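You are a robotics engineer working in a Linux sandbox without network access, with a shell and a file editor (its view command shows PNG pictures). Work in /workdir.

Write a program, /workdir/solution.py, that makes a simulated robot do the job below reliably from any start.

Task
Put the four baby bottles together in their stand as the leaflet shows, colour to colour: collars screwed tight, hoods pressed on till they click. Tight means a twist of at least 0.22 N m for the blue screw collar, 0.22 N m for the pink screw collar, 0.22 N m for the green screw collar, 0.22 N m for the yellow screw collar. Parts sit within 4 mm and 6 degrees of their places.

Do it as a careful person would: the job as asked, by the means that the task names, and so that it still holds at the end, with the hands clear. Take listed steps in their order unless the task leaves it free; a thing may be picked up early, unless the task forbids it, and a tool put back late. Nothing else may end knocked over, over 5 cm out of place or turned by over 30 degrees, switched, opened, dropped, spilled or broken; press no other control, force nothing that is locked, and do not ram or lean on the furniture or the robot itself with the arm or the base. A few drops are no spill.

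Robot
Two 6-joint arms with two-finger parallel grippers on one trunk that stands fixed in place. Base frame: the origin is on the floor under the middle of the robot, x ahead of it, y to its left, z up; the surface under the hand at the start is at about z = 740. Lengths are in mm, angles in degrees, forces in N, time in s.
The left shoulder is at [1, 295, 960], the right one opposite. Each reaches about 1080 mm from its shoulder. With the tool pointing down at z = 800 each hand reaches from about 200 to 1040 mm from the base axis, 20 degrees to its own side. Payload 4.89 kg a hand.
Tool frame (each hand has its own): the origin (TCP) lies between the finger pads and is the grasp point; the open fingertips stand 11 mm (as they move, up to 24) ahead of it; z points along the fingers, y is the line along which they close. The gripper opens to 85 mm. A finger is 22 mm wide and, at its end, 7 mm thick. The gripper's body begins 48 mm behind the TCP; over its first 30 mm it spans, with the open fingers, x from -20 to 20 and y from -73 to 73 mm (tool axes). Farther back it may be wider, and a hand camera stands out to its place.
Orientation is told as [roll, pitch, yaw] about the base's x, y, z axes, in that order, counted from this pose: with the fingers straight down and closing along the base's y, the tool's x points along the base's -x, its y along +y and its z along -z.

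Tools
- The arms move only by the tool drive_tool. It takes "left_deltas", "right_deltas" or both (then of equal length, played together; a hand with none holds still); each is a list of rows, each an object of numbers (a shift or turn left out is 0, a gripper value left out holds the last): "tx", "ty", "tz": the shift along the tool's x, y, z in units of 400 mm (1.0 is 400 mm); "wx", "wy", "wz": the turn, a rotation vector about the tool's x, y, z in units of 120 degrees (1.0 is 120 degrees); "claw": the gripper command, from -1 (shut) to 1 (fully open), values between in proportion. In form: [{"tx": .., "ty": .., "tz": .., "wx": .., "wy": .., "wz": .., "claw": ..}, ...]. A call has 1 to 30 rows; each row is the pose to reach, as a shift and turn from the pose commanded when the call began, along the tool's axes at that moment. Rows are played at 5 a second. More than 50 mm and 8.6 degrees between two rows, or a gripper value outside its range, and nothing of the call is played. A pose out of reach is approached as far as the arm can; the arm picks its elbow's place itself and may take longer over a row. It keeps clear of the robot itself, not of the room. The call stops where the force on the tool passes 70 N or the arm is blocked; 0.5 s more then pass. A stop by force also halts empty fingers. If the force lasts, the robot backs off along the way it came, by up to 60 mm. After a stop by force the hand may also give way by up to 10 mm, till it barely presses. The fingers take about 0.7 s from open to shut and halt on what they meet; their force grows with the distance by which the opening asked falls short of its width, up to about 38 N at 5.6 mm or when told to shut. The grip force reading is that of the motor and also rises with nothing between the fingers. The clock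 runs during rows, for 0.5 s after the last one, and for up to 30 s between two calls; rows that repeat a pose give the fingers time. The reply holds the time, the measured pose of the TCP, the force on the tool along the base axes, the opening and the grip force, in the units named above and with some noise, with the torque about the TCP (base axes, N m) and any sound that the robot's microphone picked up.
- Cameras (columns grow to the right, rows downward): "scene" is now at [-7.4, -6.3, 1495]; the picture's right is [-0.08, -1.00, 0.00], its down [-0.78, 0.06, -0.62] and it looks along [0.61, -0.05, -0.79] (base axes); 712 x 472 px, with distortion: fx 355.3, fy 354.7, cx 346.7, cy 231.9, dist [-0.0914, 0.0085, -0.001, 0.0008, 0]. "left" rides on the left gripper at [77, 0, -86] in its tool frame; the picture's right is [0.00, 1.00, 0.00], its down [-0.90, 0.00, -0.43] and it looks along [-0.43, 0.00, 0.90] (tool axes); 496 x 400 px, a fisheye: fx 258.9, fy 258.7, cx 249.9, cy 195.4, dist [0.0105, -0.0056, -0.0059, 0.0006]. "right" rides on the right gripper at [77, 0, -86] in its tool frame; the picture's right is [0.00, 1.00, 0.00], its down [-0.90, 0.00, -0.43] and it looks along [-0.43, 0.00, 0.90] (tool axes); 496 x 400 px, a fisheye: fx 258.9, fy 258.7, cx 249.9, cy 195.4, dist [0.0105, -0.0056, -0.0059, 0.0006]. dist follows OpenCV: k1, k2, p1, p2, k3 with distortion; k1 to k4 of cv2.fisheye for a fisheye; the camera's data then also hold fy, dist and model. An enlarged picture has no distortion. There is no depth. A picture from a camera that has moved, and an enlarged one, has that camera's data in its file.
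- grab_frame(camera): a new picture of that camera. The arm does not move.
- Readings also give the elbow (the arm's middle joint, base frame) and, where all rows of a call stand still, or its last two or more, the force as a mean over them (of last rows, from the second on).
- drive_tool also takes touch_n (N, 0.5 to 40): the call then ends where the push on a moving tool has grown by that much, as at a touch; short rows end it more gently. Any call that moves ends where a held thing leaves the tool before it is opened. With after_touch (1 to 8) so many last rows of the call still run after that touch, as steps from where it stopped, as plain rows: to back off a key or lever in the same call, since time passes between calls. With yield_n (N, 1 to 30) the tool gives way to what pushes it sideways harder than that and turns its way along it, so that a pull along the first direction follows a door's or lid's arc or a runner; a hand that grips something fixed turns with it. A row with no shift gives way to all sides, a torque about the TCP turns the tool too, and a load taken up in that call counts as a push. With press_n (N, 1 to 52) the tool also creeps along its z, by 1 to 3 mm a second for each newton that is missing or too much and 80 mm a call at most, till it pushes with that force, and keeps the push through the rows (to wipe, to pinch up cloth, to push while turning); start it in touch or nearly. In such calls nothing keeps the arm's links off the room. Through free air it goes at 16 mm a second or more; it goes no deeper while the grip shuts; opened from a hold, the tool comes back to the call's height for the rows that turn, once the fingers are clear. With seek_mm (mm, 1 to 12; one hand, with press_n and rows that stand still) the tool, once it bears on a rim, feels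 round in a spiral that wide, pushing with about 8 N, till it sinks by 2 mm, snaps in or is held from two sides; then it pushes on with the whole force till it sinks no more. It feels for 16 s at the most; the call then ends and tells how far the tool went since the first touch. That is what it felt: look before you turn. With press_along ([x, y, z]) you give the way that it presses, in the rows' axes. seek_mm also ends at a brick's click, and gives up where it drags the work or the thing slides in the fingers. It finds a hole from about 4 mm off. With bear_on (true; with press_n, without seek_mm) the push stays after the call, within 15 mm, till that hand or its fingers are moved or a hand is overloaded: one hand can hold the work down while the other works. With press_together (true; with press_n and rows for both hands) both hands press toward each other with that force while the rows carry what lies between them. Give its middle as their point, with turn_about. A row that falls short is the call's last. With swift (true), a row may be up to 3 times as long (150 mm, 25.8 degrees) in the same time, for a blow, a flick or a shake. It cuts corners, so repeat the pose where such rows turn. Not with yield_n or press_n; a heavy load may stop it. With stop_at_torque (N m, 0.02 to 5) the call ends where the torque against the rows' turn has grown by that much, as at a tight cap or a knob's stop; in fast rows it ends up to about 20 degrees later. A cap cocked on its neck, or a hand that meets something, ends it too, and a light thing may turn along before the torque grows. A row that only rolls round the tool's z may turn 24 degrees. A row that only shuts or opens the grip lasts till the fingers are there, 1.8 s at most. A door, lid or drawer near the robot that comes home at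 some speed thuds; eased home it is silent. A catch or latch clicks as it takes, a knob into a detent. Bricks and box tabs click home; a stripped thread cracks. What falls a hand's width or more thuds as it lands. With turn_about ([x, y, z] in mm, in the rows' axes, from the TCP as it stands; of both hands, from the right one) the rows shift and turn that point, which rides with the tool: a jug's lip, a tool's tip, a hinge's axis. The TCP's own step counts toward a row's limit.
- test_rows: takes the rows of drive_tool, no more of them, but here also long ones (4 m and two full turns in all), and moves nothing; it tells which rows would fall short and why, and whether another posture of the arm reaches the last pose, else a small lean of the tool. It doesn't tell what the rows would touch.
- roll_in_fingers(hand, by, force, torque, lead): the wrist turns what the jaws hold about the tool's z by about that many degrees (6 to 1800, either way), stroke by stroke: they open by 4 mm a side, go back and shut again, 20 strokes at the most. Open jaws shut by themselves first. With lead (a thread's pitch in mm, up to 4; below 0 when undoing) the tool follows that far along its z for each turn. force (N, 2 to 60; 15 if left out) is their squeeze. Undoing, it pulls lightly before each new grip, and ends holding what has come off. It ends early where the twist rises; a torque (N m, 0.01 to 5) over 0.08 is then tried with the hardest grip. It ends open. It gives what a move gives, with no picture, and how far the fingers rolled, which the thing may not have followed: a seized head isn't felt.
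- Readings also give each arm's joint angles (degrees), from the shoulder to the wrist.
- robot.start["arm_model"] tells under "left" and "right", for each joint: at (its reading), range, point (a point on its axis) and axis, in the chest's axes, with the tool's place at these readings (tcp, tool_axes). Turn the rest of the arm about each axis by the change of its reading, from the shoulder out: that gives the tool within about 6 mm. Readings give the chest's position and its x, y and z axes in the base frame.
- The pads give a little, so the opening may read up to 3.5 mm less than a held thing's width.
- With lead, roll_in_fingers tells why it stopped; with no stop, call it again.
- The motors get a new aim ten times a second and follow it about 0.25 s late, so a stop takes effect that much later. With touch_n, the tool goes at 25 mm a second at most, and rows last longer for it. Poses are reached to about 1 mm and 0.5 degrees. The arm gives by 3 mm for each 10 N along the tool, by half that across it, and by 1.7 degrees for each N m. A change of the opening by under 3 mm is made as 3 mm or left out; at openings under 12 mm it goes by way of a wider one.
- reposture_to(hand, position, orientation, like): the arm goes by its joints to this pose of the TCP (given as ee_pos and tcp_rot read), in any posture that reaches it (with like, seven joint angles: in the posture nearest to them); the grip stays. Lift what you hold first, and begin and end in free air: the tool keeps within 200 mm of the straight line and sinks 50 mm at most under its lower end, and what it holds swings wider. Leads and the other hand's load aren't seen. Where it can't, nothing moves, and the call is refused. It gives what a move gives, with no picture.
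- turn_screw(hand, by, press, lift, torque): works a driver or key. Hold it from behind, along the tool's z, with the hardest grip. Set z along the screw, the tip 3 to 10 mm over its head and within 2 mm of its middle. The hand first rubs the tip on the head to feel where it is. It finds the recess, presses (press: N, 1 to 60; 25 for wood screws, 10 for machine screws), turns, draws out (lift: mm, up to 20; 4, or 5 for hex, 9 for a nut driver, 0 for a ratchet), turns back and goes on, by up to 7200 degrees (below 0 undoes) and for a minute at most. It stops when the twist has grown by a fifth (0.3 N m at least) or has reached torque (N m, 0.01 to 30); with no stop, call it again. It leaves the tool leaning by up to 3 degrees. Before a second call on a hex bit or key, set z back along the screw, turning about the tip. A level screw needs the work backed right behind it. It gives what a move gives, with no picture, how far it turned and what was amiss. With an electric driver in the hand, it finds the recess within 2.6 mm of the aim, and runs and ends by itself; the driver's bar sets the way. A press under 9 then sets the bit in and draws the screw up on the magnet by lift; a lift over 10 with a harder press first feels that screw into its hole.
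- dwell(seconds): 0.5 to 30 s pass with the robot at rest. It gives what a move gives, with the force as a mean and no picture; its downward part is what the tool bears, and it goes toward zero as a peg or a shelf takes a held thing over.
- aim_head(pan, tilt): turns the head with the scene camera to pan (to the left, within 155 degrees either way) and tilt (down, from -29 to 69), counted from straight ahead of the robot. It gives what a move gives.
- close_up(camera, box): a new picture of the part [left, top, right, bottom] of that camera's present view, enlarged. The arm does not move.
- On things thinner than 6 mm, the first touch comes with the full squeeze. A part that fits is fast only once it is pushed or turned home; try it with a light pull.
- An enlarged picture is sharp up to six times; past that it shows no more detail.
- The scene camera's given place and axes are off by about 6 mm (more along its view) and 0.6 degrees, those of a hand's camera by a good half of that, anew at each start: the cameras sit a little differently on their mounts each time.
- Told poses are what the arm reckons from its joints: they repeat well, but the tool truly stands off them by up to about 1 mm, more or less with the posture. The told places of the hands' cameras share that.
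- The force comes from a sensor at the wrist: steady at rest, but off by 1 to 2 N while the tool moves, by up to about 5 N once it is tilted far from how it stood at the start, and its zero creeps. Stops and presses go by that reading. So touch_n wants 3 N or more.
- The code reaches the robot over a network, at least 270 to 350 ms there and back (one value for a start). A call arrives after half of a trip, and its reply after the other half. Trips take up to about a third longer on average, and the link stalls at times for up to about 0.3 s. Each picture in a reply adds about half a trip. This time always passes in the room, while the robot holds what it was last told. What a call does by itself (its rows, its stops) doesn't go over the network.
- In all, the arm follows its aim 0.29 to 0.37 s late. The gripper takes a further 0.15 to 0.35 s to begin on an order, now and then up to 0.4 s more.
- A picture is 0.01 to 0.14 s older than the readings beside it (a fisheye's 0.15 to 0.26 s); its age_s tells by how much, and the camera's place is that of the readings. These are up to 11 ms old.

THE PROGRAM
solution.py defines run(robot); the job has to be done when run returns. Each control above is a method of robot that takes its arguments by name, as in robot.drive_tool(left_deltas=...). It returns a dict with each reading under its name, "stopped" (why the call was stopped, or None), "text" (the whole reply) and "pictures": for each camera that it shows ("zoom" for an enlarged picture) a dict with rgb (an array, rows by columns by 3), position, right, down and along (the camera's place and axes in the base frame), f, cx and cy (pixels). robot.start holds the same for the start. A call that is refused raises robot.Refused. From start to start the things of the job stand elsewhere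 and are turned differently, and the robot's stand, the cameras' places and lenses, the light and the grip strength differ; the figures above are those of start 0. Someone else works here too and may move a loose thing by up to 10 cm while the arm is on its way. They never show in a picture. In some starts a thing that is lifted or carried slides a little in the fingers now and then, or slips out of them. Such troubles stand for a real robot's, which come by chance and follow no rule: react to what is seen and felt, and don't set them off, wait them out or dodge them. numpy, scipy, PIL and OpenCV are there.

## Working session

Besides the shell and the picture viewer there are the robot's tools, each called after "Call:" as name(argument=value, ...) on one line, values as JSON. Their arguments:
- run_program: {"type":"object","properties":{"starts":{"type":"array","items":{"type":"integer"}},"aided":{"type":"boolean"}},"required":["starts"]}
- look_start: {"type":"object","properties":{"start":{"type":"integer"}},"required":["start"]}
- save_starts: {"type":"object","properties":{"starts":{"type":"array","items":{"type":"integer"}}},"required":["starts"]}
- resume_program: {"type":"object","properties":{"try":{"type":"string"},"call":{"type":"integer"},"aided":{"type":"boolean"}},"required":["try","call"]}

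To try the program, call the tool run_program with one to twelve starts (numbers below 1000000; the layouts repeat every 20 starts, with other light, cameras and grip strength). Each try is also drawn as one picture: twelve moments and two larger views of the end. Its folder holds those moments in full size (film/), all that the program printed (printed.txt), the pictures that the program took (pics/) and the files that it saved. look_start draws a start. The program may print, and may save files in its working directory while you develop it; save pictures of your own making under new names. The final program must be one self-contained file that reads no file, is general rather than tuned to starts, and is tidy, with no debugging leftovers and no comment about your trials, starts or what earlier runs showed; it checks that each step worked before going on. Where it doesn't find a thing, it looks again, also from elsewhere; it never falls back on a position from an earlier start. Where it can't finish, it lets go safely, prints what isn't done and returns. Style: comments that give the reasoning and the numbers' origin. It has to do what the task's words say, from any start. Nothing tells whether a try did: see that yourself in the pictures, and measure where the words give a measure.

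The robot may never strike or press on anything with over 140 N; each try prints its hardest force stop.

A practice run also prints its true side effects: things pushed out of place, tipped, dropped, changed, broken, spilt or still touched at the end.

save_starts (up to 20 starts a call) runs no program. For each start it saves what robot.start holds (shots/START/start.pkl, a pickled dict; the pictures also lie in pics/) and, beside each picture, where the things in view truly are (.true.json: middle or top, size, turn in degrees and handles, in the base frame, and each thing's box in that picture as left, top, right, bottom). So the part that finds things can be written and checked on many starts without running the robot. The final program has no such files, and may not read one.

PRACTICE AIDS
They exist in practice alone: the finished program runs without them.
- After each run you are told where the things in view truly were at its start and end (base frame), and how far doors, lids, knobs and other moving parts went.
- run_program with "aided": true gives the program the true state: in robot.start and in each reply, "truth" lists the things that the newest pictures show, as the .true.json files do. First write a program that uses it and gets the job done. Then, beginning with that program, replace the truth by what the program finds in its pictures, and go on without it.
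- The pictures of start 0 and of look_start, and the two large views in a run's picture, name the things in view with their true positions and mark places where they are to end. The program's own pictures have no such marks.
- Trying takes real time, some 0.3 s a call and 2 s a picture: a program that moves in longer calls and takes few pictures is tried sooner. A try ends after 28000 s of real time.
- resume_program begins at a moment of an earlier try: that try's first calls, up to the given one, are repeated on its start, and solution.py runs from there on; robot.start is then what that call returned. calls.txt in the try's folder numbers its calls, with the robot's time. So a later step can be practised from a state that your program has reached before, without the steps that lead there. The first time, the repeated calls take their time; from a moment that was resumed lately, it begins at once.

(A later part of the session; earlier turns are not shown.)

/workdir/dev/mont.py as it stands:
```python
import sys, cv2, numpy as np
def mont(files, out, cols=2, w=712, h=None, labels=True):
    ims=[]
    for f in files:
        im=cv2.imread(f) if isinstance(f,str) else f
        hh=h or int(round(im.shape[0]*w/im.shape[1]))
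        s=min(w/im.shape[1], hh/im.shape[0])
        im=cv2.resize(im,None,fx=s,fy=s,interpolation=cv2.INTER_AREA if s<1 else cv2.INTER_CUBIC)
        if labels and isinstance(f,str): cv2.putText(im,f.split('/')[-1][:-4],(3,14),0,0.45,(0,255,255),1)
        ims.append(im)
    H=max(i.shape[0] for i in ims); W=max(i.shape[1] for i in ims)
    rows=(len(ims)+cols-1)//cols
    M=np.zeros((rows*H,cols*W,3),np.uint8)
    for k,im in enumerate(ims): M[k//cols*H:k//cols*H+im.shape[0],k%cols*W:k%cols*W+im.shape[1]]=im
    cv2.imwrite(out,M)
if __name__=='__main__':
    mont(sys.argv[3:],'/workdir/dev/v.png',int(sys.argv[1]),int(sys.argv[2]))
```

```bash
cd /workdir; cat dev/src/b_vision.py
```

```text
# ---------------------------------------------------------------------------- pictures

# Each colour class is a line in the plane (ln R/G, ln B/G) of white-balanced pictures,
# read off their histogram; shade and translucence move a colour along its line.
PALETTE = {
    "mat": [(0.18, -0.12), (0.28, -0.22)],
    "wood": [(0.14, -0.26), (0.31, -0.49)],
    "white": [(-0.04, 0.04), (0.04, -0.06)],
    "amber": [(0.27, -0.67), (0.48, -1.20)],
    "yellow": [(0.08, -0.42), (0.17, -0.70), (0.20, -2.50)],
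    "green": [(-0.18, -0.18), (-1.50, -0.85)],
    "blue": [(-0.22, 0.22), (-0.50, 0.45), (-1.30, 0.75)],
    "pink": [(0.28, 0.08), (1.20, 0.45)],
}
CLASS = {name: index for index, name in enumerate([*PALETTE, "dark"])}
MAT_CHROMA = np.array([0.215, -0.155])  # the mat against the stand's white plate


def palette_table():
    """Nearest class for each chroma from -2.56 to 2.56 in steps of 0.01."""
    nearness = []
    for line in PALETTE.values():
        canvas = np.ones((512, 512), np.uint8)
        cv2.polylines(canvas, [np.int32(np.round(np.array(line) * 100 + 256))], False, 0)
        nearness.append(cv2.distanceTransform(canvas, cv2.DIST_L2, cv2.DIST_MASK_PRECISE))
    return np.argmin(nearness, axis=0).astype(np.uint8)


CLASS_OF_CHROMA = palette_table()


class Camera:
    """What has been learnt about one camera: its colour cast and its true place on its mount."""

    def __init__(self):
        self.cast = np.zeros(2)
        self.error = np.zeros(6)  # shift (mm) and turn (degrees) in the axes of its mount


class View:
    """An enlarged, hence undistorted, picture with its camera's corrected pose."""

    def __init__(self, picture, camera, mount=np.eye(3)):
        self.camera, self.mount = camera, mount
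        self.raw = cv2.GaussianBlur(np.asarray(picture["rgb"], np.float32), (0, 0), 0.9) + 1
        self.size = np.array(self.raw.shape[1::-1])
        self.f, self.middle = picture["f"], np.array([picture["cx"], picture["cy"]])
        axes = np.column_stack([picture[name] for name in ("right", "down", "along")])
        self.told = np.array(picture["position"], float), Rotation.from_matrix(axes).as_matrix()
        self.hidden = np.zeros(self.raw.shape[:2], np.uint8)  # where the robot is in the way
        self.locate()
        self.classify()

    def locate(self, error=None):
        error = self.camera.error if error is None else error
        self.eye = self.told[0] + self.mount @ error[:3]
        self.axes = turn(self.mount @ error[3:]) @ self.told[1]
        return self

    def classify(self):
        rgb = self.raw / np.float32(np.exp([self.camera.cast[0], 0, self.camera.cast[1]]))
        self.chroma = np.log(rgb[..., ::2] / rgb[..., 1:2])
        self.value = rgb.max(axis=2)
        cell = np.clip(self.chroma * 100 + 256.5, 0, 511).astype(int)
        self.label = CLASS_OF_CHROMA[cell[..., 1], cell[..., 0]]
        # Under 30 of 255 the chroma is noise; the fingers are greys darker than 70.
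        self.label[self.value < np.where(self.label == CLASS["white"], 70, 30)] = CLASS["dark"]
        # Edges are sought mostly in colour, since shadows and grain are edges of brightness.
        self.tones = rgb @ np.float32([[0.17, 1.5, 0], [0.17, -1.5, -1.5], [0.17, 0, 1.5]])
        self.memo = {}

    def has(self, colour):
        """1 where the picture has this colour, else 0."""
        if colour not in self.memo:
            mask = self.label == CLASS[colour]
            if colour == "amber":  # turns yellow where its red is overexposed
                mask |= (self.label == CLASS["yellow"]) & (self.raw[..., 0] > 243)
            self.memo[colour] = np.float32(mask)
        return self.memo[colour]

    def slopes(self, blur):
        """The steps in tone from left to right and from top to bottom, at this blur."""
        blur = round(blur * 2) / 2
        if blur not in self.memo:
            smooth = cv2.GaussianBlur(self.tones, (0, 0), blur)
            gain = 2.5 * np.hypot(blur, 1.5) / 8  # makes a sharp step read as its height
            self.memo[blur] = [cv2.Sobel(smooth, -1, k, 1 - k, scale=gain) for k in (1, 0)]
        return self.memo[blur]

    def pixel(self, points):
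        local = (points - self.eye) @ self.axes
        return self.middle + self.f * local[..., :2] / np.maximum(local[..., 2:], 1.0)

    def point(self, pixels, z):
        """Where the rays through these pixels meet the level z."""
        flat = (np.asarray(pixels, float) - self.middle) / self.f
        rays = flat @ self.axes[:, :2].T + self.axes[:, 2]
        return self.eye + rays * (z - self.eye[2]) / np.minimum(rays[..., 2:], -1e-3)

    def scale(self, point):
        """Pixels per mm at this point."""
        return self.f / max((point - self.eye) @ self.axes[:, 2], 1.0)

    def sample(self, image, pixels, outside=0, mode=cv2.INTER_LINEAR):
        grid = np.float32(pixels if pixels.ndim == 3 else pixels[None])
        found = cv2.remap(image, grid, None, mode, borderValue=outside)
        return found if pixels.ndim == 3 else found[0]

    def is_hidden(self, pixels):
        return self.sample(self.hidden, pixels, 1, cv2.INTER_NEAREST) > 0

    def paint(self, canvas, points, origin=0, value=1):
        """Fill the picture of the convex hull of these points."""
        pixels = np.clip(self.pixel(points) - origin, -4000, 4000)
        cv2.fillConvexPoly(canvas, cv2.convexHull(np.int32(pixels * 16)), value, cv2.LINE_8, 4)

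    def paint_block(self, canvas, corners, value=1):
        """Like paint, for a thing so large that some of it may lie beside or behind the camera."""
        points = np.linspace(corners[:, None], corners, 60).reshape(-1, 3)
        ahead = ((points - self.eye) @ self.axes[:, 2] > 1) & (np.abs(self.pixel(points)).max(axis=1) < 4000)
        if ahead.any():
            self.paint(canvas, points[ahead], value=value)

    def paint_part(self, canvas, part, origin=0, grow=0.0):
        for piece in part.shape.pieces:
            self.paint(canvas, part.circles([(r + grow, z) for r, z in piece], 24), origin)


# ---------------------------------------------------------------------------- finding parts

def match(view, evidence, guess, area):
    """Slide the guessed part's silhouette over the box `area`. Returns (quality, part).

    Quality is the share of the silhouette in the part's colour, less the share that is
    plainly something else, less the share of a band around it that has the colour too.
    """
    scale = view.scale(guess.centre)
    band = max(2, round(4 * scale))
    outline = view.pixel(guess.circles(guess.shape.outline, 16))
    low = np.floor(outline.min(axis=0)).astype(int) - 2 * band
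    size = np.ceil(outline.max(axis=0)).astype(int) + 2 * band - low
    if size.max() > 1.5 * view.size.max():
        return -1.0, guess
    body = np.zeros(size[::-1], np.float32)
    view.paint_part(body, guess, low)
    near = cv2.dilate(body, np.ones((3, 3)))
    around = cv2.dilate(near, cv2.getStructuringElement(cv2.MORPH_ELLIPSE, (2 * band + 1,) * 2)) - near
    around /= around.sum()
    facing = unit(view.eye - guess.centre) @ guess.axis
    if guess.shape.hole and abs(facing) > 0.3:
        mouth = np.zeros_like(body)
        circle = (guess.shape.hole[0], guess.shape.height) if facing > 0 else (guess.shape.hole[1], 0)
        view.paint(mouth, guess.circles([circle], 24), low)
        body *= 1 - mouth
        around += 0.4 * mouth / max(mouth.sum(), 1)
    corner = np.array(area[:2]) - size // 2
    extent = tuple(int(v) for v in np.array(area[2:]) + size)
    crop = np.float32([[1, 0, -corner[0]], [0, 1, -corner[1]]])
    own, known, spill = (cv2.warpAffine(image, crop, extent, flags=cv2.INTER_NEAREST) for image in evidence)
    body /= max(body.sum(), 1)
    in_sight = np.maximum(cv2.matchTemplate(known, body, cv2.TM_CCORR), 0.4) ** 0.55
    quality = cv2.matchTemplate(own, body, cv2.TM_CCORR) / in_sight
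    _, best, _, where = cv2.minMaxLoc(quality - cv2.matchTemplate(spill, around, cv2.TM_CCORR))
    centre = view.point(view.pixel(guess.centre) + corner + where - low, guess.centre[2])
    return best, guess.moved(centre - guess.centre)


def axes_at(kind, tilts):
    """Axes with these tilts, toward all sides, as closely spaced as the kind's length calls for."""
    step = 15 if kind == "bottle" else 30
    return [leaning(tilt, heading) for tilt in tilts
            for heading in np.linspace(0, 360, max(round(360 * np.sin(np.radians(tilt)) / step), 1), endpoint=False)]


def patches(view, colour, ignore):
    """(Middle, box, evidence for match) of each patch of this colour; pixels in `ignore` count for nothing."""
    patch = (view.has(colour) > 0) & ((view.hidden | ignore) == 0)
    # Bare ground inside a silhouette refutes it; another colour may just stand in front.
    ground = (view.has("mat") + view.has("wood") > 0) & ((view.hidden | ignore) == 0)
    count, regions, boxes, middles = cv2.connectedComponentsWithStats(np.uint8(patch))
    for index in range(1, count):
        if boxes[index, 4] > 250 * view.scale(view.point(middles[index], TABLE_Z + 25)) ** 2:  # half a vent on edge
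            # A collar's bore has the collar's colour, but is far darker than its outside.
            own = patch & (view.value > 0.5 * np.median(view.value[regions == index]))
            # White that goes on into the leaflet or the stand is no vent.
            spill = view.has(colour) if colour == "white" else own
            yield middles[index], boxes[index, :4], [np.float32(m) for m in (own - 0.5 * ground, patch | ground, spill)]


def candidates(view, colour, kinds, floor, ignore, enough=0.72):
    """Each (quality, part) that could explain a patch of this colour, resting on floor(point).

    Where an upright part has the quality `enough`, fallen ones are not tried.
    """
    found = []
    for middle, box, evidence in patches(view, colour, ignore):
        spot = view.point(middle, TABLE_Z + 25)

        def tried(kind, axis):
            guess = new_part(kind, colour).resting(spot, floor(spot), axis)
            guess = guess.resting(view.point(middle, guess.centre[2]), floor(spot), axis)
            quality, part = match(view, evidence, guess, box)
            # Parts stand upright unless they have fallen, so a tie goes to upright.
            return quality - (0 if axis is UP else 0.05 if kind == "bottle" else 0.15), part

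        upright = [tried(kind, UP) for kind in kinds]
        found += upright
        for quality, part in upright:
            if best_of(upright)[0] < enough or (part.kind == "bottle" and quality > 0.3):
                found += [tried(part.kind, axis) for axis in axes_at(part.kind, part.shape.rests)]
    return found


def tumbled(view, part, ignore, may_be):
    """Each (quality, part) for this part lying anyhow, with its centre at any point where may_be(point)."""
    found = []
    for middle, box, evidence in patches(view, part.colour, ignore):
        centres = filter(may_be, (view.point(middle, TABLE_Z + up) for up in range(12, 180, 12)))
        for centre, axis in product(centres, axes_at(part.kind, range(0, 181, 18 if part.kind == "bottle" else 30))):
            guess = replace(part, pos=centre - axis * part.shape.height / 2, axis=axis)
            if guess.lowest > TABLE_Z - 6:
                found.append(match(view, evidence, guess, box))
    return found


def shortlist(options, count):
    """The best few of these (quality, part) that differ; a silhouette leaves open which way a part faces."""
    parts = []
    for quality, part in sorted(options, key=lambda item: -item[0]):
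        if len(parts) < count and quality > 0.2 and not any(
                part.is_near(other) and angle(part.axis, other.axis) < 20 for other in parts):
            parts.append(part)
    return parts


# ---------------------------------------------------------------------------- measuring parts

def edge_points(view, part):
    """Points on the part's contours: (points, outward normals in the picture, on its outline)."""
    spacing = max(2.5, 1.2 * view.scale(part.centre))
    eye_height = (view.eye - part.pos) @ part.axis
    pieces = part.shape.pieces
    loops = pieces + [[mark[:2]] for mark in part.shape.marks]
    hulls = []
    for loop in loops:
        points = part.circles(loop)
        pixels = view.pixel(points)
        order = cv2.convexHull(np.float32(pixels), returnPoints=False)[:, 0]
        sides = np.roll(pixels[order], -1, axis=0) - pixels[order]
        lengths = np.linalg.norm(sides, axis=1) + 1e-9
        hulls.append((points[order], pixels[order], sides[:, ::-1] * [1, -1] / lengths[:, None], lengths))
    result = []
    for index, (corners, _, normals, lengths) in enumerate(hulls):
        ends = np.cumsum(lengths)
        along = np.arange(0, ends[-1], min(spacing, ends[-1] / 30))
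        side = np.minimum(np.searchsorted(ends, along, side="right"), len(ends) - 1)
        share = 1 - (ends[side] - along) / lengths[side]
        points = corners[side] + share[:, None] * (np.roll(corners, -1, axis=0) - corners)[side]
        keep, outer = np.ones(len(points), bool), np.full(len(points), index < len(pieces))
        if index >= len(pieces):  # a mark shows only where its surface faces the camera
            radius, height, slope = part.shape.marks[index - len(pieces)]
            outward, _, upward = leaning(slope, 0)
            facing, sight = outward * (points - part.at(height)) / radius + upward * part.axis, view.eye - points
            keep = np.sum(facing * sight, axis=1) > 0.12 * np.linalg.norm(sight, axis=1)
        for piece, (_, pixels, walls, _) in zip(pieces, hulls):
            low, high = piece[0][1], piece[-1][1]
            if piece is not loops[index]:
                clear = (view.pixel(points) @ walls.T - np.sum(pixels * walls, axis=1)).max(axis=1) > 0
                outer &= clear
                if loops[index][-1][1] <= low < eye_height or loops[index][0][1] >= high > eye_height:
                    keep &= clear  # that piece is in front
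        result.append((points[keep], normals[side][keep], outer[keep]))
    return [np.concatenate(column) for column in zip(*result)]


def edge_strength(view, colour, pixels, normals, outer, blur):
    """How plainly (0 to 1) the picture has an edge at each pixel, square to its normal."""
    du, dv = (view.sample(slope, pixels) for slope in view.slopes(blur))
    across = np.linalg.norm(du * normals[:, :1] + dv * normals[:, 1:], axis=-1)
    along = np.linalg.norm(du * normals[:, 1:] - dv * normals[:, :1], axis=-1)
    strength = np.maximum(across - along, 0)
    # A true outline has the part's own colour within it, and not beyond. Half strength is at
    # a step of 5 in 255, about what the bare rim of a clear hood makes.
    beyond, within = (view.sample(view.has(colour), pixels + k * blur * normals) for k in (3, -7))
    return strength / (strength + 5) * (1 - 0.6 * beyond * outer) * (1 - 0.5 * (1 - within) * outer), across


def visible_edges(view, part, above):
    points, normals, outer = edge_points(view, part)
    pixels = view.pixel(points)
    seen = ~view.is_hidden(pixels) & ((points - part.pos) @ part.axis > above)
    return points[seen], pixels[seen], normals[seen], outer[seen], seen.mean()


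def align(view, part, search, above):
    """Slide the part across the view, by up to `search` mm, onto the most edges."""
    points, pixels, normals, outer, _ = visible_edges(view, part, above)
    if len(points) < 20:
        return 0.0, part
    scale = view.scale(part.centre)
    step = max(0.6 * scale, 1.0)
    steps = np.arange(-int(search * scale / step), int(search * scale / step) + 1) * step
    shifts = np.stack(np.meshgrid(steps, steps), axis=-1).reshape(-1, 1, 2)
    score = edge_strength(view, part.colour, pixels[::2] + shifts, normals[::2], outer[::2], step)[0].mean(axis=1)
    return score.max(), part.moved(view.axes[:, :2] @ shifts[score.argmax(), 0] / scale)


def fit(part, views, prior, loose, tilt, above):
    """Pull the part's edges onto the nearest ones in the views. Returns (support, part).

    Support is the mean strength of the edges found in place.
    """
    stiffness = np.diag(1 / np.square([*loose, *[np.radians(tilt)] * 3]))
    for reach in (1.6, 1.6, 1.2, 1.0, 0.8, 0.6, 0.6):
        normal = stiffness.copy()
        pull = stiffness @ np.r_[prior.centre - part.centre, cross(part.axis, prior.axis)]
        agree = []
        for view in views:
            points, pixels, normals, outer, share = visible_edges(view, part, above)
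            if len(points) < 20:
                continue
            scale = view.scale(part.centre)
            span, blur = max(reach * scale, 2.0), max(0.22 * scale, 0.8)
            steps = np.linspace(-1.2, 1.2, 25) * span
            strength, across = edge_strength(view, part.colour, pixels + steps[:, None, None] * normals,
                                             normals, outer, blur)
            crest = (across >= np.roll(across, 1, axis=0)) & (across >= np.roll(across, -1, axis=0))
            score = (strength * crest * np.exp(-(steps[:, None] / span) ** 2))[1:-1]
            best, index = score.argmax(axis=0) + 1, np.arange(len(points))
            before, peak, after = (across[best + k, index] for k in (-1, 0, 1))
            between = np.clip(0.5 * (before - after) / np.minimum(before + after - 2 * peak, -1e-6), -0.5, 0.5)
            offset, trust = steps[best] + 0.1 * span * between, (strength * crest)[best, index]
            # Pixels along the normal per mm of each point's motion, then per change of pose.
            local = np.column_stack([view.f * normals, -np.sum(normals * (pixels - view.middle), axis=1)])
            slope = local @ view.axes.T / ((points - view.eye) @ view.axes[:, 2:])
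            slope = np.hstack([slope, np.cross(points - part.centre, slope)])
            # Neighbouring points share their errors, so they count as 25 good to 0.12 mm.
            weight = trust ** 2 / (1 + (offset / (0.4 * span)) ** 2) * 25 * share / len(points)
            weight /= max(0.12 * scale, 0.3) ** 2
            normal += slope.T @ (slope * weight[:, None])
            pull += slope.T @ (offset * weight)
            agree.append(np.mean(trust * np.exp(-(offset / max(0.5 * scale, 1.2)) ** 2)))
        if not agree:
            return 0.0, part
        change = np.linalg.solve(normal, pull)
        change /= max(1, np.linalg.norm(change[3:]) / 0.12, np.linalg.norm(change[:3]) / 6)
        part = part.turned(turn(np.degrees(change[3:]))).moved(change[:3])
    return float(np.mean(agree)) / part.shape.plain, part


def measure(prior, views, loose=(8, 8, 1.5), tilt=20.0, search=5.0, above=-1.0):
    """The pose near `prior` that best explains the views' edges. Returns (support, part).

    `loose` (mm along the base axes) and `tilt` say how wrong the prior may be, `search` (mm)
    how far off its edges may be. Edges under the height `above` on the part are left out.
    """
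    def oddness(part):
        shift = np.sum(((part.centre - prior.centre) / loose) ** 2)
        return 0.01 * (shift + 2 * (angle(part.axis, prior.axis) / tilt) ** 2)

    view = views[-1]
    ray = unit(prior.centre - view.eye)
    depth = 1 / np.linalg.norm(ray / loose)
    guesses = [prior.moved(k * depth * ray) for k in ((0, -1.2, 1.2) if depth > 3 else (0,))]
    # Neighbouring guesses differ by about 2 mm at the part's ends, which fit can bridge.
    step = 130 / max(prior.shape.height / 2, 12)
    for lean in np.arange(step, min(1.8 * tilt, 3.5 * step), step):
        for heading in np.linspace(0, 360, round(5 * lean / step), endpoint=False):
            guesses.append(prior.turned(swing(prior.axis, frame(prior.axis) @ leaning(lean, heading))))
    aligned = sorted((align(view, guess, search, above) for guess in guesses),
                     key=lambda item: oddness(item[1]) - item[0])
    fits = [fit(part, views, prior, loose, tilt, above) for _, part in aligned[:4]]
    return min(fits, key=lambda item: oddness(item[1]) - item[0])


def discounted(support, part):
    """A fit of a loose part, with less support the less likely its pose is.

    Turned over, a part shows few inner edges, so its outline alone may fit well; but
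    such a mirror image mostly has to lie deeper than the table.
    """
    return support - 0.04 * (part.tilt > 45) - 0.03 * max(TABLE_Z - 4 - part.lowest, 0), part


def best_of(fits):
    return max(fits, key=lambda item: item[0])
```

```bash
cd /workdir; cat dev/t26.py; cat dev/vlib.py; cat dev/ed.py; cat dev/st.py
```

```text
"""update regression: errors of the loose list after each saved update view"""
exec(open('/workdir/dev/vlib.py').read())
cv2.setNumThreads(1)
import re
for g in sys.argv[1:]:
  for f in sorted(glob.glob(f'/workdir/runs/{g}/log.txt')):
    r=f.split('/')[-2]; out=[]; n=0
    for m in re.finditer(r'update v(\d+)',open(f).read()):
        v=loadv(r,int(m[1])); b=v.bench
        if v.d['name']=='scene': continue
        n+=1; b.update(v)
        key=lambda L:[(str(p),p.centre.round(),int(p.tilt)) for p in L]
        new=[p for p in b.loose if not any(p.is_near(q) and p.kind==q.kind and abs(p.tilt-q.tilt)<40 for q in v.after)]
        old=[p for p in v.after if not any(p.is_near(q) and p.kind==q.kind and abs(p.tilt-q.tilt)<40 for q in b.loose)]
        if new or old: print(r[-3:],m[1],'now',key(new),'was',key(old),flush=True)
    print(r,n,flush=True)
import pickle,glob,sys,time
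src=''.join(open(f).read() for f in sorted(glob.glob('/workdir/dev/src/[a-y]_*.py')))
exec(compile(src,'src','exec'))
sys.path.insert(0,'/workdir/dev')
from mont import mont
np.set_printoptions(precision=2,suppress=True,linewidth=200)
def load(path):
    P=pickle.load(open(path,'rb')); cams={c:Camera() for c in('scene','left','right')}
    V=[View(p,cams[p['cam']]) for p in P]
    for v,p in zip(V,P): v.p=p; v.tag=p['tag']
    V=[v for v in V if 'dist' not in v.p]
    st=np.array([t for t in P[0]['truth'] if 'stand' in t['name']][0]['centre'])
    for c,cam in cams.items():
        g=np.array([st+[dx,dy,-16] for dx in(-70,-110,-150) for dy in range(-300,300,10)]); s=[]
        for v in V:
            if v.camera is cam:
                u=v.pixel(g); ok=~v.is_hidden(u)&(v.sample(v.value,u)>35); s+=list(v.sample(v.chroma,u)[ok])
        if len(s)>3: cam.cast=np.median(s,0)-MAT_CHROMA
    for v in V: v.classify()
    return V
PAL=np.array([(70,90,120),(90,170,210),(255,255,255),(0,120,255),(0,255,255),(0,200,0),(255,100,0),(200,100,255),(0,0,0)],'u1')
def bgr(v): return np.clip(v.raw[...,::-1],0,255).astype('u1').copy()
def draw(v,parts,im=None,S=1,col=(0,0,255)):
    im=bgr(v) if im is None else im
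    if S!=1: im=cv2.resize(im,None,fx=S,fy=S,interpolation=cv2.INTER_CUBIC)
    for p in parts:
        pts,_,_=edge_points(v,p); u=v.pixel(pts)
        for q,h in zip(u,v.is_hidden(u)): cv2.circle(im,tuple(int(round(k)) for k in np.clip((q+.5)*S-.5,-5,5000)),1 if S>1 or v.scale(p.centre)>2 else 0,(255,0,255) if h else col,-1)
    return im
def crop(v,part,im,S=1,pad=1.15,out=300):
    u=v.pixel(part.circles(part.shape.outline,16)); c=(u.min(0)+u.max(0))/2*S; k=(u.max(0)-u.min(0)).max()/2*pad*S
    return cv2.warpAffine(im,np.float32([[out/2/k,0,out/2-c[0]*out/2/k],[0,out/2/k,out/2-c[1]*out/2/k]]),(out,out),flags=cv2.INTER_AREA)
def tpart(t):
    n=t['name']; kind='hood' if 'hood' in n else 'collar' if 'collar' in n else 'vent' if 'vent' in n else 'teat' if 'teat' in n else 'bottle' if 'baby' in n else 'stand'
    if kind=='stand': return None
    p=new_part(kind,n.split()[0]); return p.moved(np.array(t['centre'])-p.centre)
def pose_of(r,h): return Pose(np.array(r[h+'_ee_pos']),Rotation.from_euler('xyz',r[h+'_tcp_rot'],degrees=True).as_matrix()@DOWN)
def undist(p):
    K=np.array([[p['f'],0,p['cx']],[0,p.get('fy',p['f']),p['cy']],[0,0,1]]); N=K.copy(); N[1,1]=N[0,0]
    return dict(p,rgb=cv2.undistort(p['rgb'],K,np.array(p['dist']),None,N)),K,N
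def hide_robot(v,poses,gaps={'left':85,'right':85}):
    for h in HANDS:
        c,r=body_balls(Posture(h,stacked([poses[h]])),gaps[h]); hide_balls(v,c[0],r+12)
def show_bench(v,b,S=1):
    im=bgr(v); im[v.hidden>0]//=2
    if S!=1: im=cv2.resize(im,None,fx=S,fy=S,interpolation=cv2.INTER_CUBIC)
    brd=b.leaflet.corners(740); brd[2:,2]+=260
    for c in (b.table.corners(740),b.mat.corners(747),brd,b.plate.corners(757)):
        cv2.polylines(im,[np.int32(np.clip(v.pixel(c)*S,-3000,3000))[[0,1,3,2]]],True,(0,255,0),1)
    for p in b.loose+b.seated:
        pts,_,o=edge_points(v,p); u=v.pixel(pts[o])*S
        if len(u)>2 and np.abs(u).max()<3000:
            cv2.polylines(im,[cv2.convexHull(np.int32(u))],True,(0,0,255),1)
            if p.kind!='ring': cv2.putText(im,p.kind[0].upper()+('%d'%p.tilt if p.tilt>1 else ''),tuple(np.int32(u.max(0))),0,.4,(255,255,255),1)
    return im
def compare(b,T):
    out=[]
    for t in T:
        tp=tpart(t)
        if tp is None: out.append('stand %s'%(b.plate.centre-t['centre'][:2]).round()); continue
        c=[p for p in b.loose if p.kind==tp.kind and p.colour==tp.colour and np.linalg.norm(p.centre-tp.centre)<40]
        if not c: out.append('MISS %s %s'%(tp,tp.centre))
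        elif abs(c[0].tilt-t['tilt'])>40: out.append('TILT %s %d/%d'%(tp,c[0].tilt,t['tilt']))
    from collections import Counter
    n=Counter(str(p) for p in b.loose); out.append(str(len(b.loose))+str({k:v for k,v in n.items() if v!=(4 if k in('vent','teat') else 1)}))
    return '; '.join(out)
def loadv(run,n):
    d=pickle.load(open(glob.glob(f'/workdir/runs/{run}/v%03d.pk'%n)[0],'rb')); cam=Camera(); cam.cast=d['cast']; cam.error=d['error']
    v=View(dict(d['pic'],rgb=cv2.imdecode(d['jpg'],1)[...,::-1]),cam,d['mount']); v.hidden=cv2.imdecode(d['hidden'],0); v.d=d; v.rgb=cv2.imdecode(d['jpg'],1)
    v.drawn=[(w,s,Part(**a),Part(**p),g) for w,s,a,p,g in d['drawn']]; v.truth=d['truth']
    b=Bench(); B=d['bench']
    for k in ('table','mat','leaflet','plate'): setattr(b,k,B[k] and Patch(*B[k]))
    b.loose=[Part(**p) for p in B['loose']]; b.stacks={c:[Part(**p) for p in s] for c,s in B['stacks'].items()}; v.bench=b; v.after=[Part(**p) for p in d['after']]
    return v
def sheet(ims,cols,path='/workdir/dev/v.png'):
    h=max(i.shape[0] for i in ims); w=max(i.shape[1] for i in ims); rows=-(-len(ims)//cols); S=np.zeros((rows*h,cols*w,3),'u1')
    for k,i in enumerate(ims): S[k//cols*h:k//cols*h+i.shape[0],k%cols*w:k%cols*w+i.shape[1]]=i
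    cv2.imwrite(path,S)
def sub(p,*pairs):
    p='/workdir/dev/'+(p if '/' in p or p=='hook.py' else 'src/'+p); s=open(p).read()
    for a,b in pairs:
        assert s.count(a)==1,(p,a,s.count(a)); s=s.replace(a,b)
    open(p,'w').write(s)
"""st.py RUNGLOB... : statistics of logs"""
import sys,glob,re,numpy as np
from collections import defaultdict
D=defaultdict(list); F=defaultdict(list); G=defaultdict(list)
for g in sys.argv[1:]:
  for f in sorted(glob.glob(f'/workdir/runs/{g}/log.txt')):
    last=None; seen={}
    for l in open(f):
        m=re.match(r'\d+ +m (\d+) (\w+) (?:\w+ )?(bottle|vent|teat|collar|hood|ring) \[(.*?)\] t([\d.]+) d \[(.*?)\] s([\d.]+)(?: ERR \[(.*?)\] tt(\d+))?',l)
        if m:
            n,who,kind,c,t,d,s,e,tt=m.groups(); last=(who,kind); k=(n,who,kind)
            row=(float(s),float(t),np.linalg.norm(np.array(d.split(),float)[:2]),np.linalg.norm(np.array(e.split(),float)[:2]) if e else np.nan,float(e.split()[2]) if e else np.nan,f.split('/')[-2]+':'+n)
            if k not in seen or row[0]>seen[k][0]: seen[k]=row
        m=re.match(r'\d+ feel \w+ short ([-\d.]+)',l)
        if m and last: F[last].append(float(m[1]))
        m=re.match(r'\d+ grip \w+ gap ([\d.]+) f (\d+)',l)
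        if m and last and last[0]=='gauge': G[last[1]].append((float(m[1]),int(m[2])))
    for (n,who,kind),row in seen.items(): D[who,kind].append(row)
q=lambda a:'/'.join('%.2f'%x for x in np.nanpercentile(a,[0,50,100])) if np.isfinite(a).any() else '-'
for k in sorted(D):
    A=np.array([r[:5] for r in D[k]]); print('%-22s n%3d s %s (%s) tilt %s dxy %s err %s ez %s'%(' '.join(k),len(A),q(A[:,0]),D[k][A[:,0].argmin()][5],q(A[:,1]),q(A[:,2]),q(A[:,3]),q(A[:,4])))
for k in sorted(F): print('short',k,q(np.array(F[k])))
for k in G: A=np.array(G[k]); print('grip',k,q(A[:,0]),q(A[:,1]))
```

```bash
cd /workdir; cat dev/src/c_arm.py dev/src/e_rig.py
```

```text
# ---------------------------------------------------------------------------- the arms

# Link lengths and joint ranges follow robot.start["arm_model"].
SIDE = {"left": 1, "right": -1}
BASE = {hand: np.array([60.0, 420.0 * side, 960.0]) for hand, side in SIDE.items()}
UPPER_ARM, FOREARM, WRIST, HAND_LENGTH, OFFSET = 425.0, 392.0, 100.0, 242.0, 134.0
DOWN = np.diag([-1.0, 1.0, -1.0])     # the tool's axes at roll, pitch and yaw zero
EYE = np.array([77.0, 0.0, -86.0])    # a hand's camera, in the tool's frame
GAZE = np.array([-0.43, 0.0, 0.903])


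@dataclass(eq=False)
class Pose:
    """One pose of a tool, or many along a first axis."""
    pos: np.ndarray
    rot: np.ndarray

    def __getitem__(self, index):
        return Pose(self.pos[index], self.rot[index])

    def shifted(self, shift):
        return Pose(self.pos + shift, self.rot)

    def backed(self, distance):
        return self.shifted(-distance * self.rot[..., 2])

    def to_base(self, part):
        return part.moved(self.pos, self.rot)

    def to_tool(self, part):
        return part.moved(-self.rot.T @ self.pos, self.rot.T)


def stacked(poses):
    return Pose(np.vstack([p.pos for p in poses]), np.concatenate([p.rot.reshape(-1, 3, 3) for p in poses]))


def fingertip(gap):
    """How far the fingertips stand ahead of the TCP: they swing on 57.5 mm links."""
    return np.sqrt(57.5 ** 2 - (gap / 2 - 5.5) ** 2) - 33


class Posture:
    """The elbow-up postures of one arm for many poses of its tool."""

    def __init__(self, hand, poses):
        side, self.base, self.poses = SIDE[hand], BASE[hand], poses
        along = poses.rot[..., 2]
        self.wrist = poses.pos - HAND_LENGTH * along
        out = self.wrist - self.base
        span = np.maximum(np.hypot(out[:, 0], out[:, 1]), OFFSET + 1)
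        heading = np.arctan2(out[:, 1], out[:, 0]) + side * np.arcsin(OFFSET / span)
        forward = np.column_stack([np.cos(heading), np.sin(heading), 0 * heading])
        self.inward = side * np.cross(forward, UP)
        self.hinge = side * np.cross(self.inward, along)
        upright = np.linalg.norm(self.hinge, axis=1)
        self.hinge /= upright[:, None] + 1e-9
        out = out - WRIST * self.hinge
        far = np.sum(out * forward, axis=1)
        reach = np.hypot(far, out[:, 2])
        bend = np.arccos(np.clip((reach ** 2 - UPPER_ARM ** 2 - FOREARM ** 2) / (2 * UPPER_ARM * FOREARM), -1, 1))
        lean = np.arctan2(far, out[:, 2]) - np.arctan2(FOREARM * np.sin(bend), UPPER_ARM + FOREARM * np.cos(bend))
        self.elbow = self.base + UPPER_ARM * (np.sin(lean)[:, None] * forward + np.cos(lean)[:, None] * UP)
        pitch = np.degrees(lean + bend + np.arctan2(self.hinge[:, 2], np.sum(self.hinge * forward, axis=1)))
        # The last joint's angle: from the wrist's hinge to the tool's -x, about the tool's z.
        self.roll = np.degrees(np.arctan2(np.sum(self.hinge * poses.rot[..., 1], axis=1),
                                          -np.sum(self.hinge * poses.rot[..., 0], axis=1)))
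        # What is left to the nearest limit, in degrees or, for the reach, in steps of 3 mm.
        self.spare = np.min([(UPPER_ARM + FOREARM - 6 - reach) / 3, 158 - np.degrees(bend), pitch + 55,
                             250 - pitch, np.degrees(np.arcsin(np.minimum(upright, 1))) - 25,
                             168 - np.abs(self.roll), 100 - np.abs(np.degrees(heading)), (span - 230) / 3], axis=0)

    def links(self):
        """The arm down to the wrist as balls: (centres, radii)."""
        hub = self.wrist - WRIST * self.hinge
        shoulder = self.base + 0 * hub
        bars = [(shoulder + 138 * self.inward, self.elbow + 138 * self.inward, 58, 9),
                (self.elbow + 145 * self.inward, self.elbow, 62, 3),
                (self.elbow, hub - 127 * self.inward, 44, 9),
                (hub - 150 * self.inward, hub, 46, 5),
                (hub - 20 * self.hinge, self.wrist, 44, 4),
                (self.wrist - 20 * self.poses.rot[..., 2], self.poses.backed(105).pos, 42, 6)]
        return (np.concatenate([np.linspace(a, b, count, axis=1) for a, b, _, count in bars], axis=1),
                np.concatenate([[radius] * count for _, _, radius, count in bars]))


def hand_balls(gap):
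    """Fingers, palm and camera as rows of (x, y, z, radius) in the tool's frame."""
    inner, tip = gap / 2, fingertip(gap)
    finger = [(x, inner + 3.5, tip - back, 3.5) for x in (-8, 0, 8) for back in (3, 9)]
    finger += [(x, inner + 6.5, tip - back, 7) for x in (-5, 5) for back in (13, 23, 33)]
    finger += [(x, inner + out, tip - back, 9) for x in (-9, 9) for out, back in ((14, 41), (25, 52))]
    finger += [(x, 0.5 * inner + 39, z, 12) for x in (-8, 8) for z in (-55, -70, -85)] + [(0, 28, -68, 21)]
    rest = [(0, 0, -68, 21), (83, 0, -101, 26), (52, 0, -110, 17), (-38, 0, -95, 20), (-38, 0, -116, 20)]
    return np.vstack([finger, np.multiply(finger, [1, -1, 1, 1]), rest])


def part_balls(part):
    """A part's skin as rows of (x, y, z, radius)."""
    shape = part.shape
    heights = np.linspace(0, shape.height, int(shape.height / 12) + 2)
    points = part.circles([*zip(np.interp(heights, *shape.outline.T[::-1]), heights), *shape.drums[:, [0, 1]]], 10)
    return np.column_stack([points, np.zeros(len(points))])


def body_balls(posture, gap, held=None):
    """Arm, hand and held part (in the tool's frame) as balls: (centres, radii)."""
    local = hand_balls(gap) if held is None else np.vstack([hand_balls(gap), part_balls(held)])
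    centres, radii = posture.links()
    placed = posture.poses.pos[:, None] + local[:, :3] @ posture.poses.rot.transpose(0, 2, 1)
    return np.concatenate([centres, placed], axis=1), np.r_[radii, local[:, 3]]


def line(start, end, step=25.0):
    """Poses along the straight way from start to end."""
    swivel = turn_of(start.rot.T @ end.rot)
    count = int(max(np.linalg.norm(end.pos - start.pos) / step, np.linalg.norm(swivel) / 3.6) + 1)
    shares = np.arange(1, count + 1)[:, None] / count
    return Pose(start.pos + shares * (end.pos - start.pos),
                start.rot @ Rotation.from_rotvec(np.radians(shares * swivel)).as_matrix())


def sweep(hand, start, end):
    """Like line, but the tool turns the way round that keeps its last joint in range."""
    rolls = Posture(hand, stacked([start, end])).roll
    swivel = turn_of(swing(start.rot[:, 2], end.rot[:, 2]))
    count = int(max(np.linalg.norm(end.pos - start.pos) / 21, np.hypot(np.ptp(rolls), np.linalg.norm(swivel)) / 2.4) + 1)
    shares = np.arange(1, count + 1)[:, None] / count
    poses = Pose(start.pos + shares * (end.pos - start.pos),
                 Rotation.from_rotvec(np.radians(shares * swivel)).as_matrix() @ start.rot)
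    lacking = rolls[0] + shares * (rolls[1] - rolls[0]) - Posture(hand, poses).roll[:, None]
    return Pose(poses.pos, poses.rot @ Rotation.from_rotvec(np.radians(lacking * UP)).as_matrix())


# ---------------------------------------------------------------------------- moving and looking

# High and wide, where the hands hide nothing of the table from the head.
PARK = {"left": Pose(np.array([320.0, 430.0, 1150.0]), DOWN), "right": Pose(np.array([320.0, -400.0, 1150.0]), DOWN)}
CLUTTER = TABLE_Z + MAT + 125  # no loose part reaches this height, wherever it may have been put
SHUT, WIDE = 0.0, 85.0


def other_hand(hand):
    return HANDS[1 - HANDS.index(hand)]


def nearer_hand(point, hands=HANDS):
    return min(hands, key=lambda hand: np.linalg.norm(BASE[hand] - point))


class Rig:
    """The robot: its readings, its moves clear of the bench, and its pictures."""

    def __init__(self, robot, bench):
        self.robot, self.bench, self.reading = robot, bench, robot.start
        self.lenses = dict(robot.start["pictures"])
        self.cameras = {name: Camera() for name in ("scene", *HANDS)}
        self.held = dict.fromkeys(HANDS)  # each hand's part, in its tool's frame
        self.asked = dict.fromkeys(HANDS, WIDE)  # the gap that each hand was last told
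        self.snaps = 0  # heard so far

    def call(self, control, **arguments):
        self.reading = getattr(self.robot, control)(**arguments)
        self.snaps += bool(re.search("heard:.*(snap|click)", self.reading["text"]))
        return self.reading

    def pose(self, hand):
        spin = Rotation.from_euler("xyz", self.reading[f"{hand}_tcp_rot"], degrees=True).as_matrix()
        return Pose(np.array(self.reading[f"{hand}_ee_pos"], float), spin @ DOWN)

    def gap(self, hand):
        return self.reading[f"{hand}_finger_gap"]

    def force(self, hand):
        return np.array(self.reading[f"{hand}_contact_force"], float)

    def is_holding(self, hand):
        """Whether something keeps the fingers apart; empty, they come within 0.4 mm of what is asked."""
        return self.gap(hand) > self.asked[hand] + (0.8 if self.asked[hand] else 3)

    def body(self, hand):
        centres, radii = body_balls(Posture(hand, stacked([self.pose(hand)])), self.gap(hand), self.held[hand])
        return centres[0], radii

    def grip(self, hand, gap):
        """Open or shut the fingers, and wait till they are there or have stopped."""
        opening, self.asked[hand] = gap > self.gap(hand), gap
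        self.call("drive_tool", **{f"{hand}_deltas": [{"claw": gap / 42.5 - 1}] * 2})
        for _ in range(4):
            before = self.gap(hand)
            if (opening and before > gap - 1) or abs(self.call("dwell", seconds=0.5)[f"{hand}_finger_gap"] - before) < 0.6:
                break

    def drive(self, hand, poses, gap=None, **options):
        """Play these poses as rows. Returns why it stopped early, or None."""
        # 20 rows of 8 degrees keep each call's turn under half a revolution.
        for first in range(0, len(poses.pos), 20):
            start, some = self.pose(hand), poses[first:first + 20]
            steps = np.hstack([(some.pos - start.pos) @ start.rot / 400, turn_of(start.rot.T @ some.rot) / 120])
            rows = [dict(zip(("tx", "ty", "tz", "wx", "wy", "wz"), step.tolist())) for step in steps]
            if gap is not None:
                rows[0]["claw"], self.asked[hand] = gap / 42.5 - 1, gap
            if stopped := self.call("drive_tool", **{f"{hand}_deltas": rows}, **options)["stopped"]:
                return stopped
        return None

    def follow(self, hand, path, gap=None):
        """Go along a finely spaced path in rows of 44 mm and 7.5 degrees at most."""
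        path = stacked([self.pose(hand), path])
        rows = [0]
        for index in range(2, len(path.pos)):
            last = path[rows[-1]]
            if (np.linalg.norm(path.pos[index] - last.pos) > 44
                    or np.linalg.norm(turn_of(last.rot.T @ path.rot[index])) > 7.5):
                rows.append(index - 1)
        # The last pose comes twice, so that the arm is at rest for a picture.
        if stopped := self.drive(hand, path[rows[1:] + [-1, -1]], gap):
            raise Mishap(f"the {hand} arm stopped: {stopped}")

    def slide(self, hand, goal, gap=None):
        self.follow(hand, line(self.pose(hand), goal, 10), gap)

    def feel(self, hand, goal, force):
        """Go straight to goal, gently at the end. Returns by how far a touch left it short."""
        start = self.pose(hand)
        way = goal.pos - start.pos
        # The first row takes out what the last move left over, square to the way.
        along = min((goal.rot[:, 2], -UP), key=lambda direction: angle(direction, way))
        start = goal.shifted(-along * (way @ along))
        slow = goal.shifted(-along * min(way @ along, 8))
        # A stop lags by 0.3 s, so the last 8 mm go at 8 mm a second.
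        self.drive(hand, stacked([start, line(start, slow, 12), line(slow, goal, 1.7)]), touch_n=force)
        return (goal.pos - self.pose(hand).pos) @ along

    def room(self, hand, poses, gap, held=None, skip=(), partner=None):
        """For each pose: (joints' spare, distance to the floor, distance to all else).

        The other arm counts where it stands, or as `partner` (centres, radii) has it.
        """
        posture = Posture(hand, poses)
        centres, radii = body_balls(posture, gap, held)
        ground, room = self.bench.clearance(centres, radii, skip)
        others, sizes = self.body(other_hand(hand)) if partner is None else partner
        others, sizes, big = others[sizes > 8], sizes[sizes > 8], radii > 8
        apart = cdist(centres[:, big].reshape(-1, 3), others).reshape(len(room), -1, len(sizes))
        return posture.spare, ground, np.minimum(room, (apart - sizes - radii[big, None]).min(axis=(1, 2)))

    def travel(self, hand, goal, gap=None):
        """Go to goal by the shortest of the ways up, across and down that keeps clear."""
        start, held = self.pose(hand), self.held[hand]
        if np.linalg.norm(goal.pos - start.pos) < 12 and np.linalg.norm(turn_of(start.rot.T @ goal.rot)) < 6:
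            return self.slide(hand, goal, gap)
        width = self.gap(hand) if gap is None else max(gap, self.gap(hand))

        def waypoints(end):
            centres, radii = body_balls(Posture(hand, stacked([end])), width, held)
            home = unit((BASE[hand] - end.pos) * [1, 1, 0])
            rise = max(CLUTTER - np.min(centres[0, :, 2] - radii), 0)
            return [(end.shifted(up * UP + back * home), 3 * max(rise - up, 0))
                    for up in {0, rise, rise + 50, rise + 110, rise + 190} for back in (0, 70, 180)]

        def length(option):
            (out, low_out), (into, low_in) = option
            legs = np.linalg.norm(np.diff([start.pos, out.pos, into.pos, goal.pos], axis=0), axis=1)
            # Only a short hop may stay among the things on the table.
            return legs.sum() + 0.2 * (legs[0] + legs[2]) + (low_out + low_in) * (legs[1] > 45)

        best = -np.inf, None
        for (out, _), (into, _) in sorted(product(waypoints(start), waypoints(goal)), key=length):
            path = stacked([start, line(start, out, 15), sweep(hand, out, into), line(into, goal, 15)])
            spare = Posture(hand, path).spare
            if spare.min() < min(0, spare[0] - 0.5):
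                continue
            _, ground, room = self.room(hand, path, width, held)
            # Wanted are 22 mm, since the arm cuts corners; near its ends a way can't have them.
            free = np.minimum(ground, room)
            wanted = np.min([free[end] - 2 + 0.2 * np.linalg.norm(path.pos - path.pos[end], axis=1)
                             for end in (0, -1)], axis=0).clip(max=22)
            score = np.min(free - wanted) - 100 * (free.min() < min(free[0], free[-1], 6) - 2)
            if score > best[0] + 2:
                best = score, path
            if score >= 0:
                break
        if best[0] < -50:
            raise Mishap(f"the {hand} arm has no clear way to {goal.pos.round()}")
        return self.follow(hand, best[1], gap)

    def park(self, *hands):
        for hand in hands:
            if np.linalg.norm(self.pose(hand).pos - PARK[hand].pos) > 10:
                self.travel(hand, PARK[hand])

    @staticmethod
    def parked(hand):
        centres, radii = body_balls(Posture(hand, stacked([PARK[hand]])), WIDE)
        return centres[0], radii

    def aim_head(self, pan, tilt):
        self.call("aim_head", pan=pan, tilt=tilt)
        self.lenses["scene"] = self.robot.grab_frame(camera="scene")["pictures"]["scene"]

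    def picture(self, name, points=None):
        """An enlarged view of these points, or of all, with the robot's own parts marked as hidden."""
        lens = self.lenses[name]
        size = np.array(lens["rgb"].shape[1::-1])
        if points is None:
            mount, aspect, flat = np.eye(3), 1.5, np.array([[-2, -2], [2, 2]])
        elif name == "scene":
            mount, aspect = np.eye(3), 1.5
            local = (points - lens["position"]) @ np.column_stack([lens[k] for k in ("right", "down", "along")])
            flat = local[:, :2] / local[:, 2:]
            flat *= 1 + lens["dist"][0] * np.sum(flat ** 2, axis=1, keepdims=True).clip(max=2)
        else:
            pose = self.pose(name)
            mount, aspect = pose.rot, 1.0
            local = ((points - pose.pos) @ pose.rot - EYE) @ frame(GAZE, np.array([0.0, 1.0, 0.0]))
            off = np.linalg.norm(local[:, :2], axis=1, keepdims=True) + 1e-9
            flat = local[:, :2] / off * np.arctan2(off, local[:, 2:])  # a fisheye maps angles evenly
        pixels = (flat * lens["f"] + [lens["cx"], lens["cy"]]).clip(0, size)
        # Past six times, enlarging shows no more.
        half = np.array([aspect, 1]) * np.max([*np.ptp(pixels, axis=0) / [2 * aspect, 2], size[1] / 10])
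        half = np.minimum(half, size / 2 if name == "scene" else 185)
        middle = np.clip((pixels.min(axis=0) + pixels.max(axis=0)) / 2, half, size - half)
        box = [int(v) for v in np.r_[middle - half, middle + half].round()]
        view = View(self.robot.close_up(camera=name, box=box)["pictures"]["zoom"], self.cameras[name], mount)
        for hand in HANDS:
            if hand != name:
                centres, radii = self.body(hand)
                hide_balls(view, centres, radii + np.where(radii > 50, 26, 14))  # the joints' caps stand out
        if name != "scene":
            hide_fingers(view, pose, self.gap(name))
        return view

    def viewpoint(self, hand, point, distance, like=None, skip=()):
        """A pose, turned about as `like`, from which this hand's camera sees the point."""
        # 17 degrees off the tool's axis, a thing shows well above the fingertips.
        ray = np.array([-np.sin(np.radians(17)), 0, np.cos(np.radians(17))])
        leans = [UP] + [leaning(tilt, heading) for tilt in (20, 40) for heading in range(0, 360, 45)]
        rots = np.array([swing(UP, lean) @ turn(yaw * UP) @ DOWN for lean in leans for yaw in range(0, 360, 30)])
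        poses = Pose(point - rots @ (EYE + distance * ray), rots)
        spare, ground, room = self.room(hand, poses, WIDE, partner=self.parked(other_hand(hand)))
        sight = poses.pos[:, None] + (EYE + np.arange(30, distance - 40, 15)[:, None] * ray) @ rots.transpose(0, 2, 1)
        clear = self.bench.clearance(sight, np.zeros(sight.shape[1]), skip)[1]
        like = self.pose(hand).rot if like is None else like
        cost = (np.linalg.norm(turn_of(like.T @ rots), axis=1) + 4 * np.maximum(25 - clear, 0)
                + 5 * np.maximum(30 - room, 0) + 5 * np.maximum(8 - spare, 0))
        cost[(spare < 0) | (room < 12) | (ground < CLUTTER - TABLE_Z - 20)] = np.inf
        return poses[cost.argmin()] if np.isfinite(cost.min()) else None

    def look(self, hand, point, distance, radius, like=None, skip=()):
        """Bring this hand's camera to see the point and `radius` mm around it."""
        pose = self.viewpoint(hand, point, distance, like, skip)
        if pose is None:
            raise Mishap(f"the {hand} hand cannot look at {point.round()}")
        self.park(other_hand(hand))
        self.travel(hand, pose, WIDE)
        return self.picture(hand, around(point, radius))


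def hide_fingers(view, pose, gap):
    inner, tip = gap / 2, fingertip(gap)
    for side in (-1, 1):
        pad = np.array(list(product((-12, 12), (side * (inner - 0.8), side * (inner + 8)), (tip - 40, tip + 1))))
        view.paint(view.hidden, pose.pos + pad @ pose.rot.T)
    balls = hand_balls(gap)
    balls = balls[(balls[:, 0] < 40) & (balls[:, 3] > 4)]
    hide_balls(view, pose.pos + balls[:, :3] @ pose.rot.T, balls[:, 3])
```

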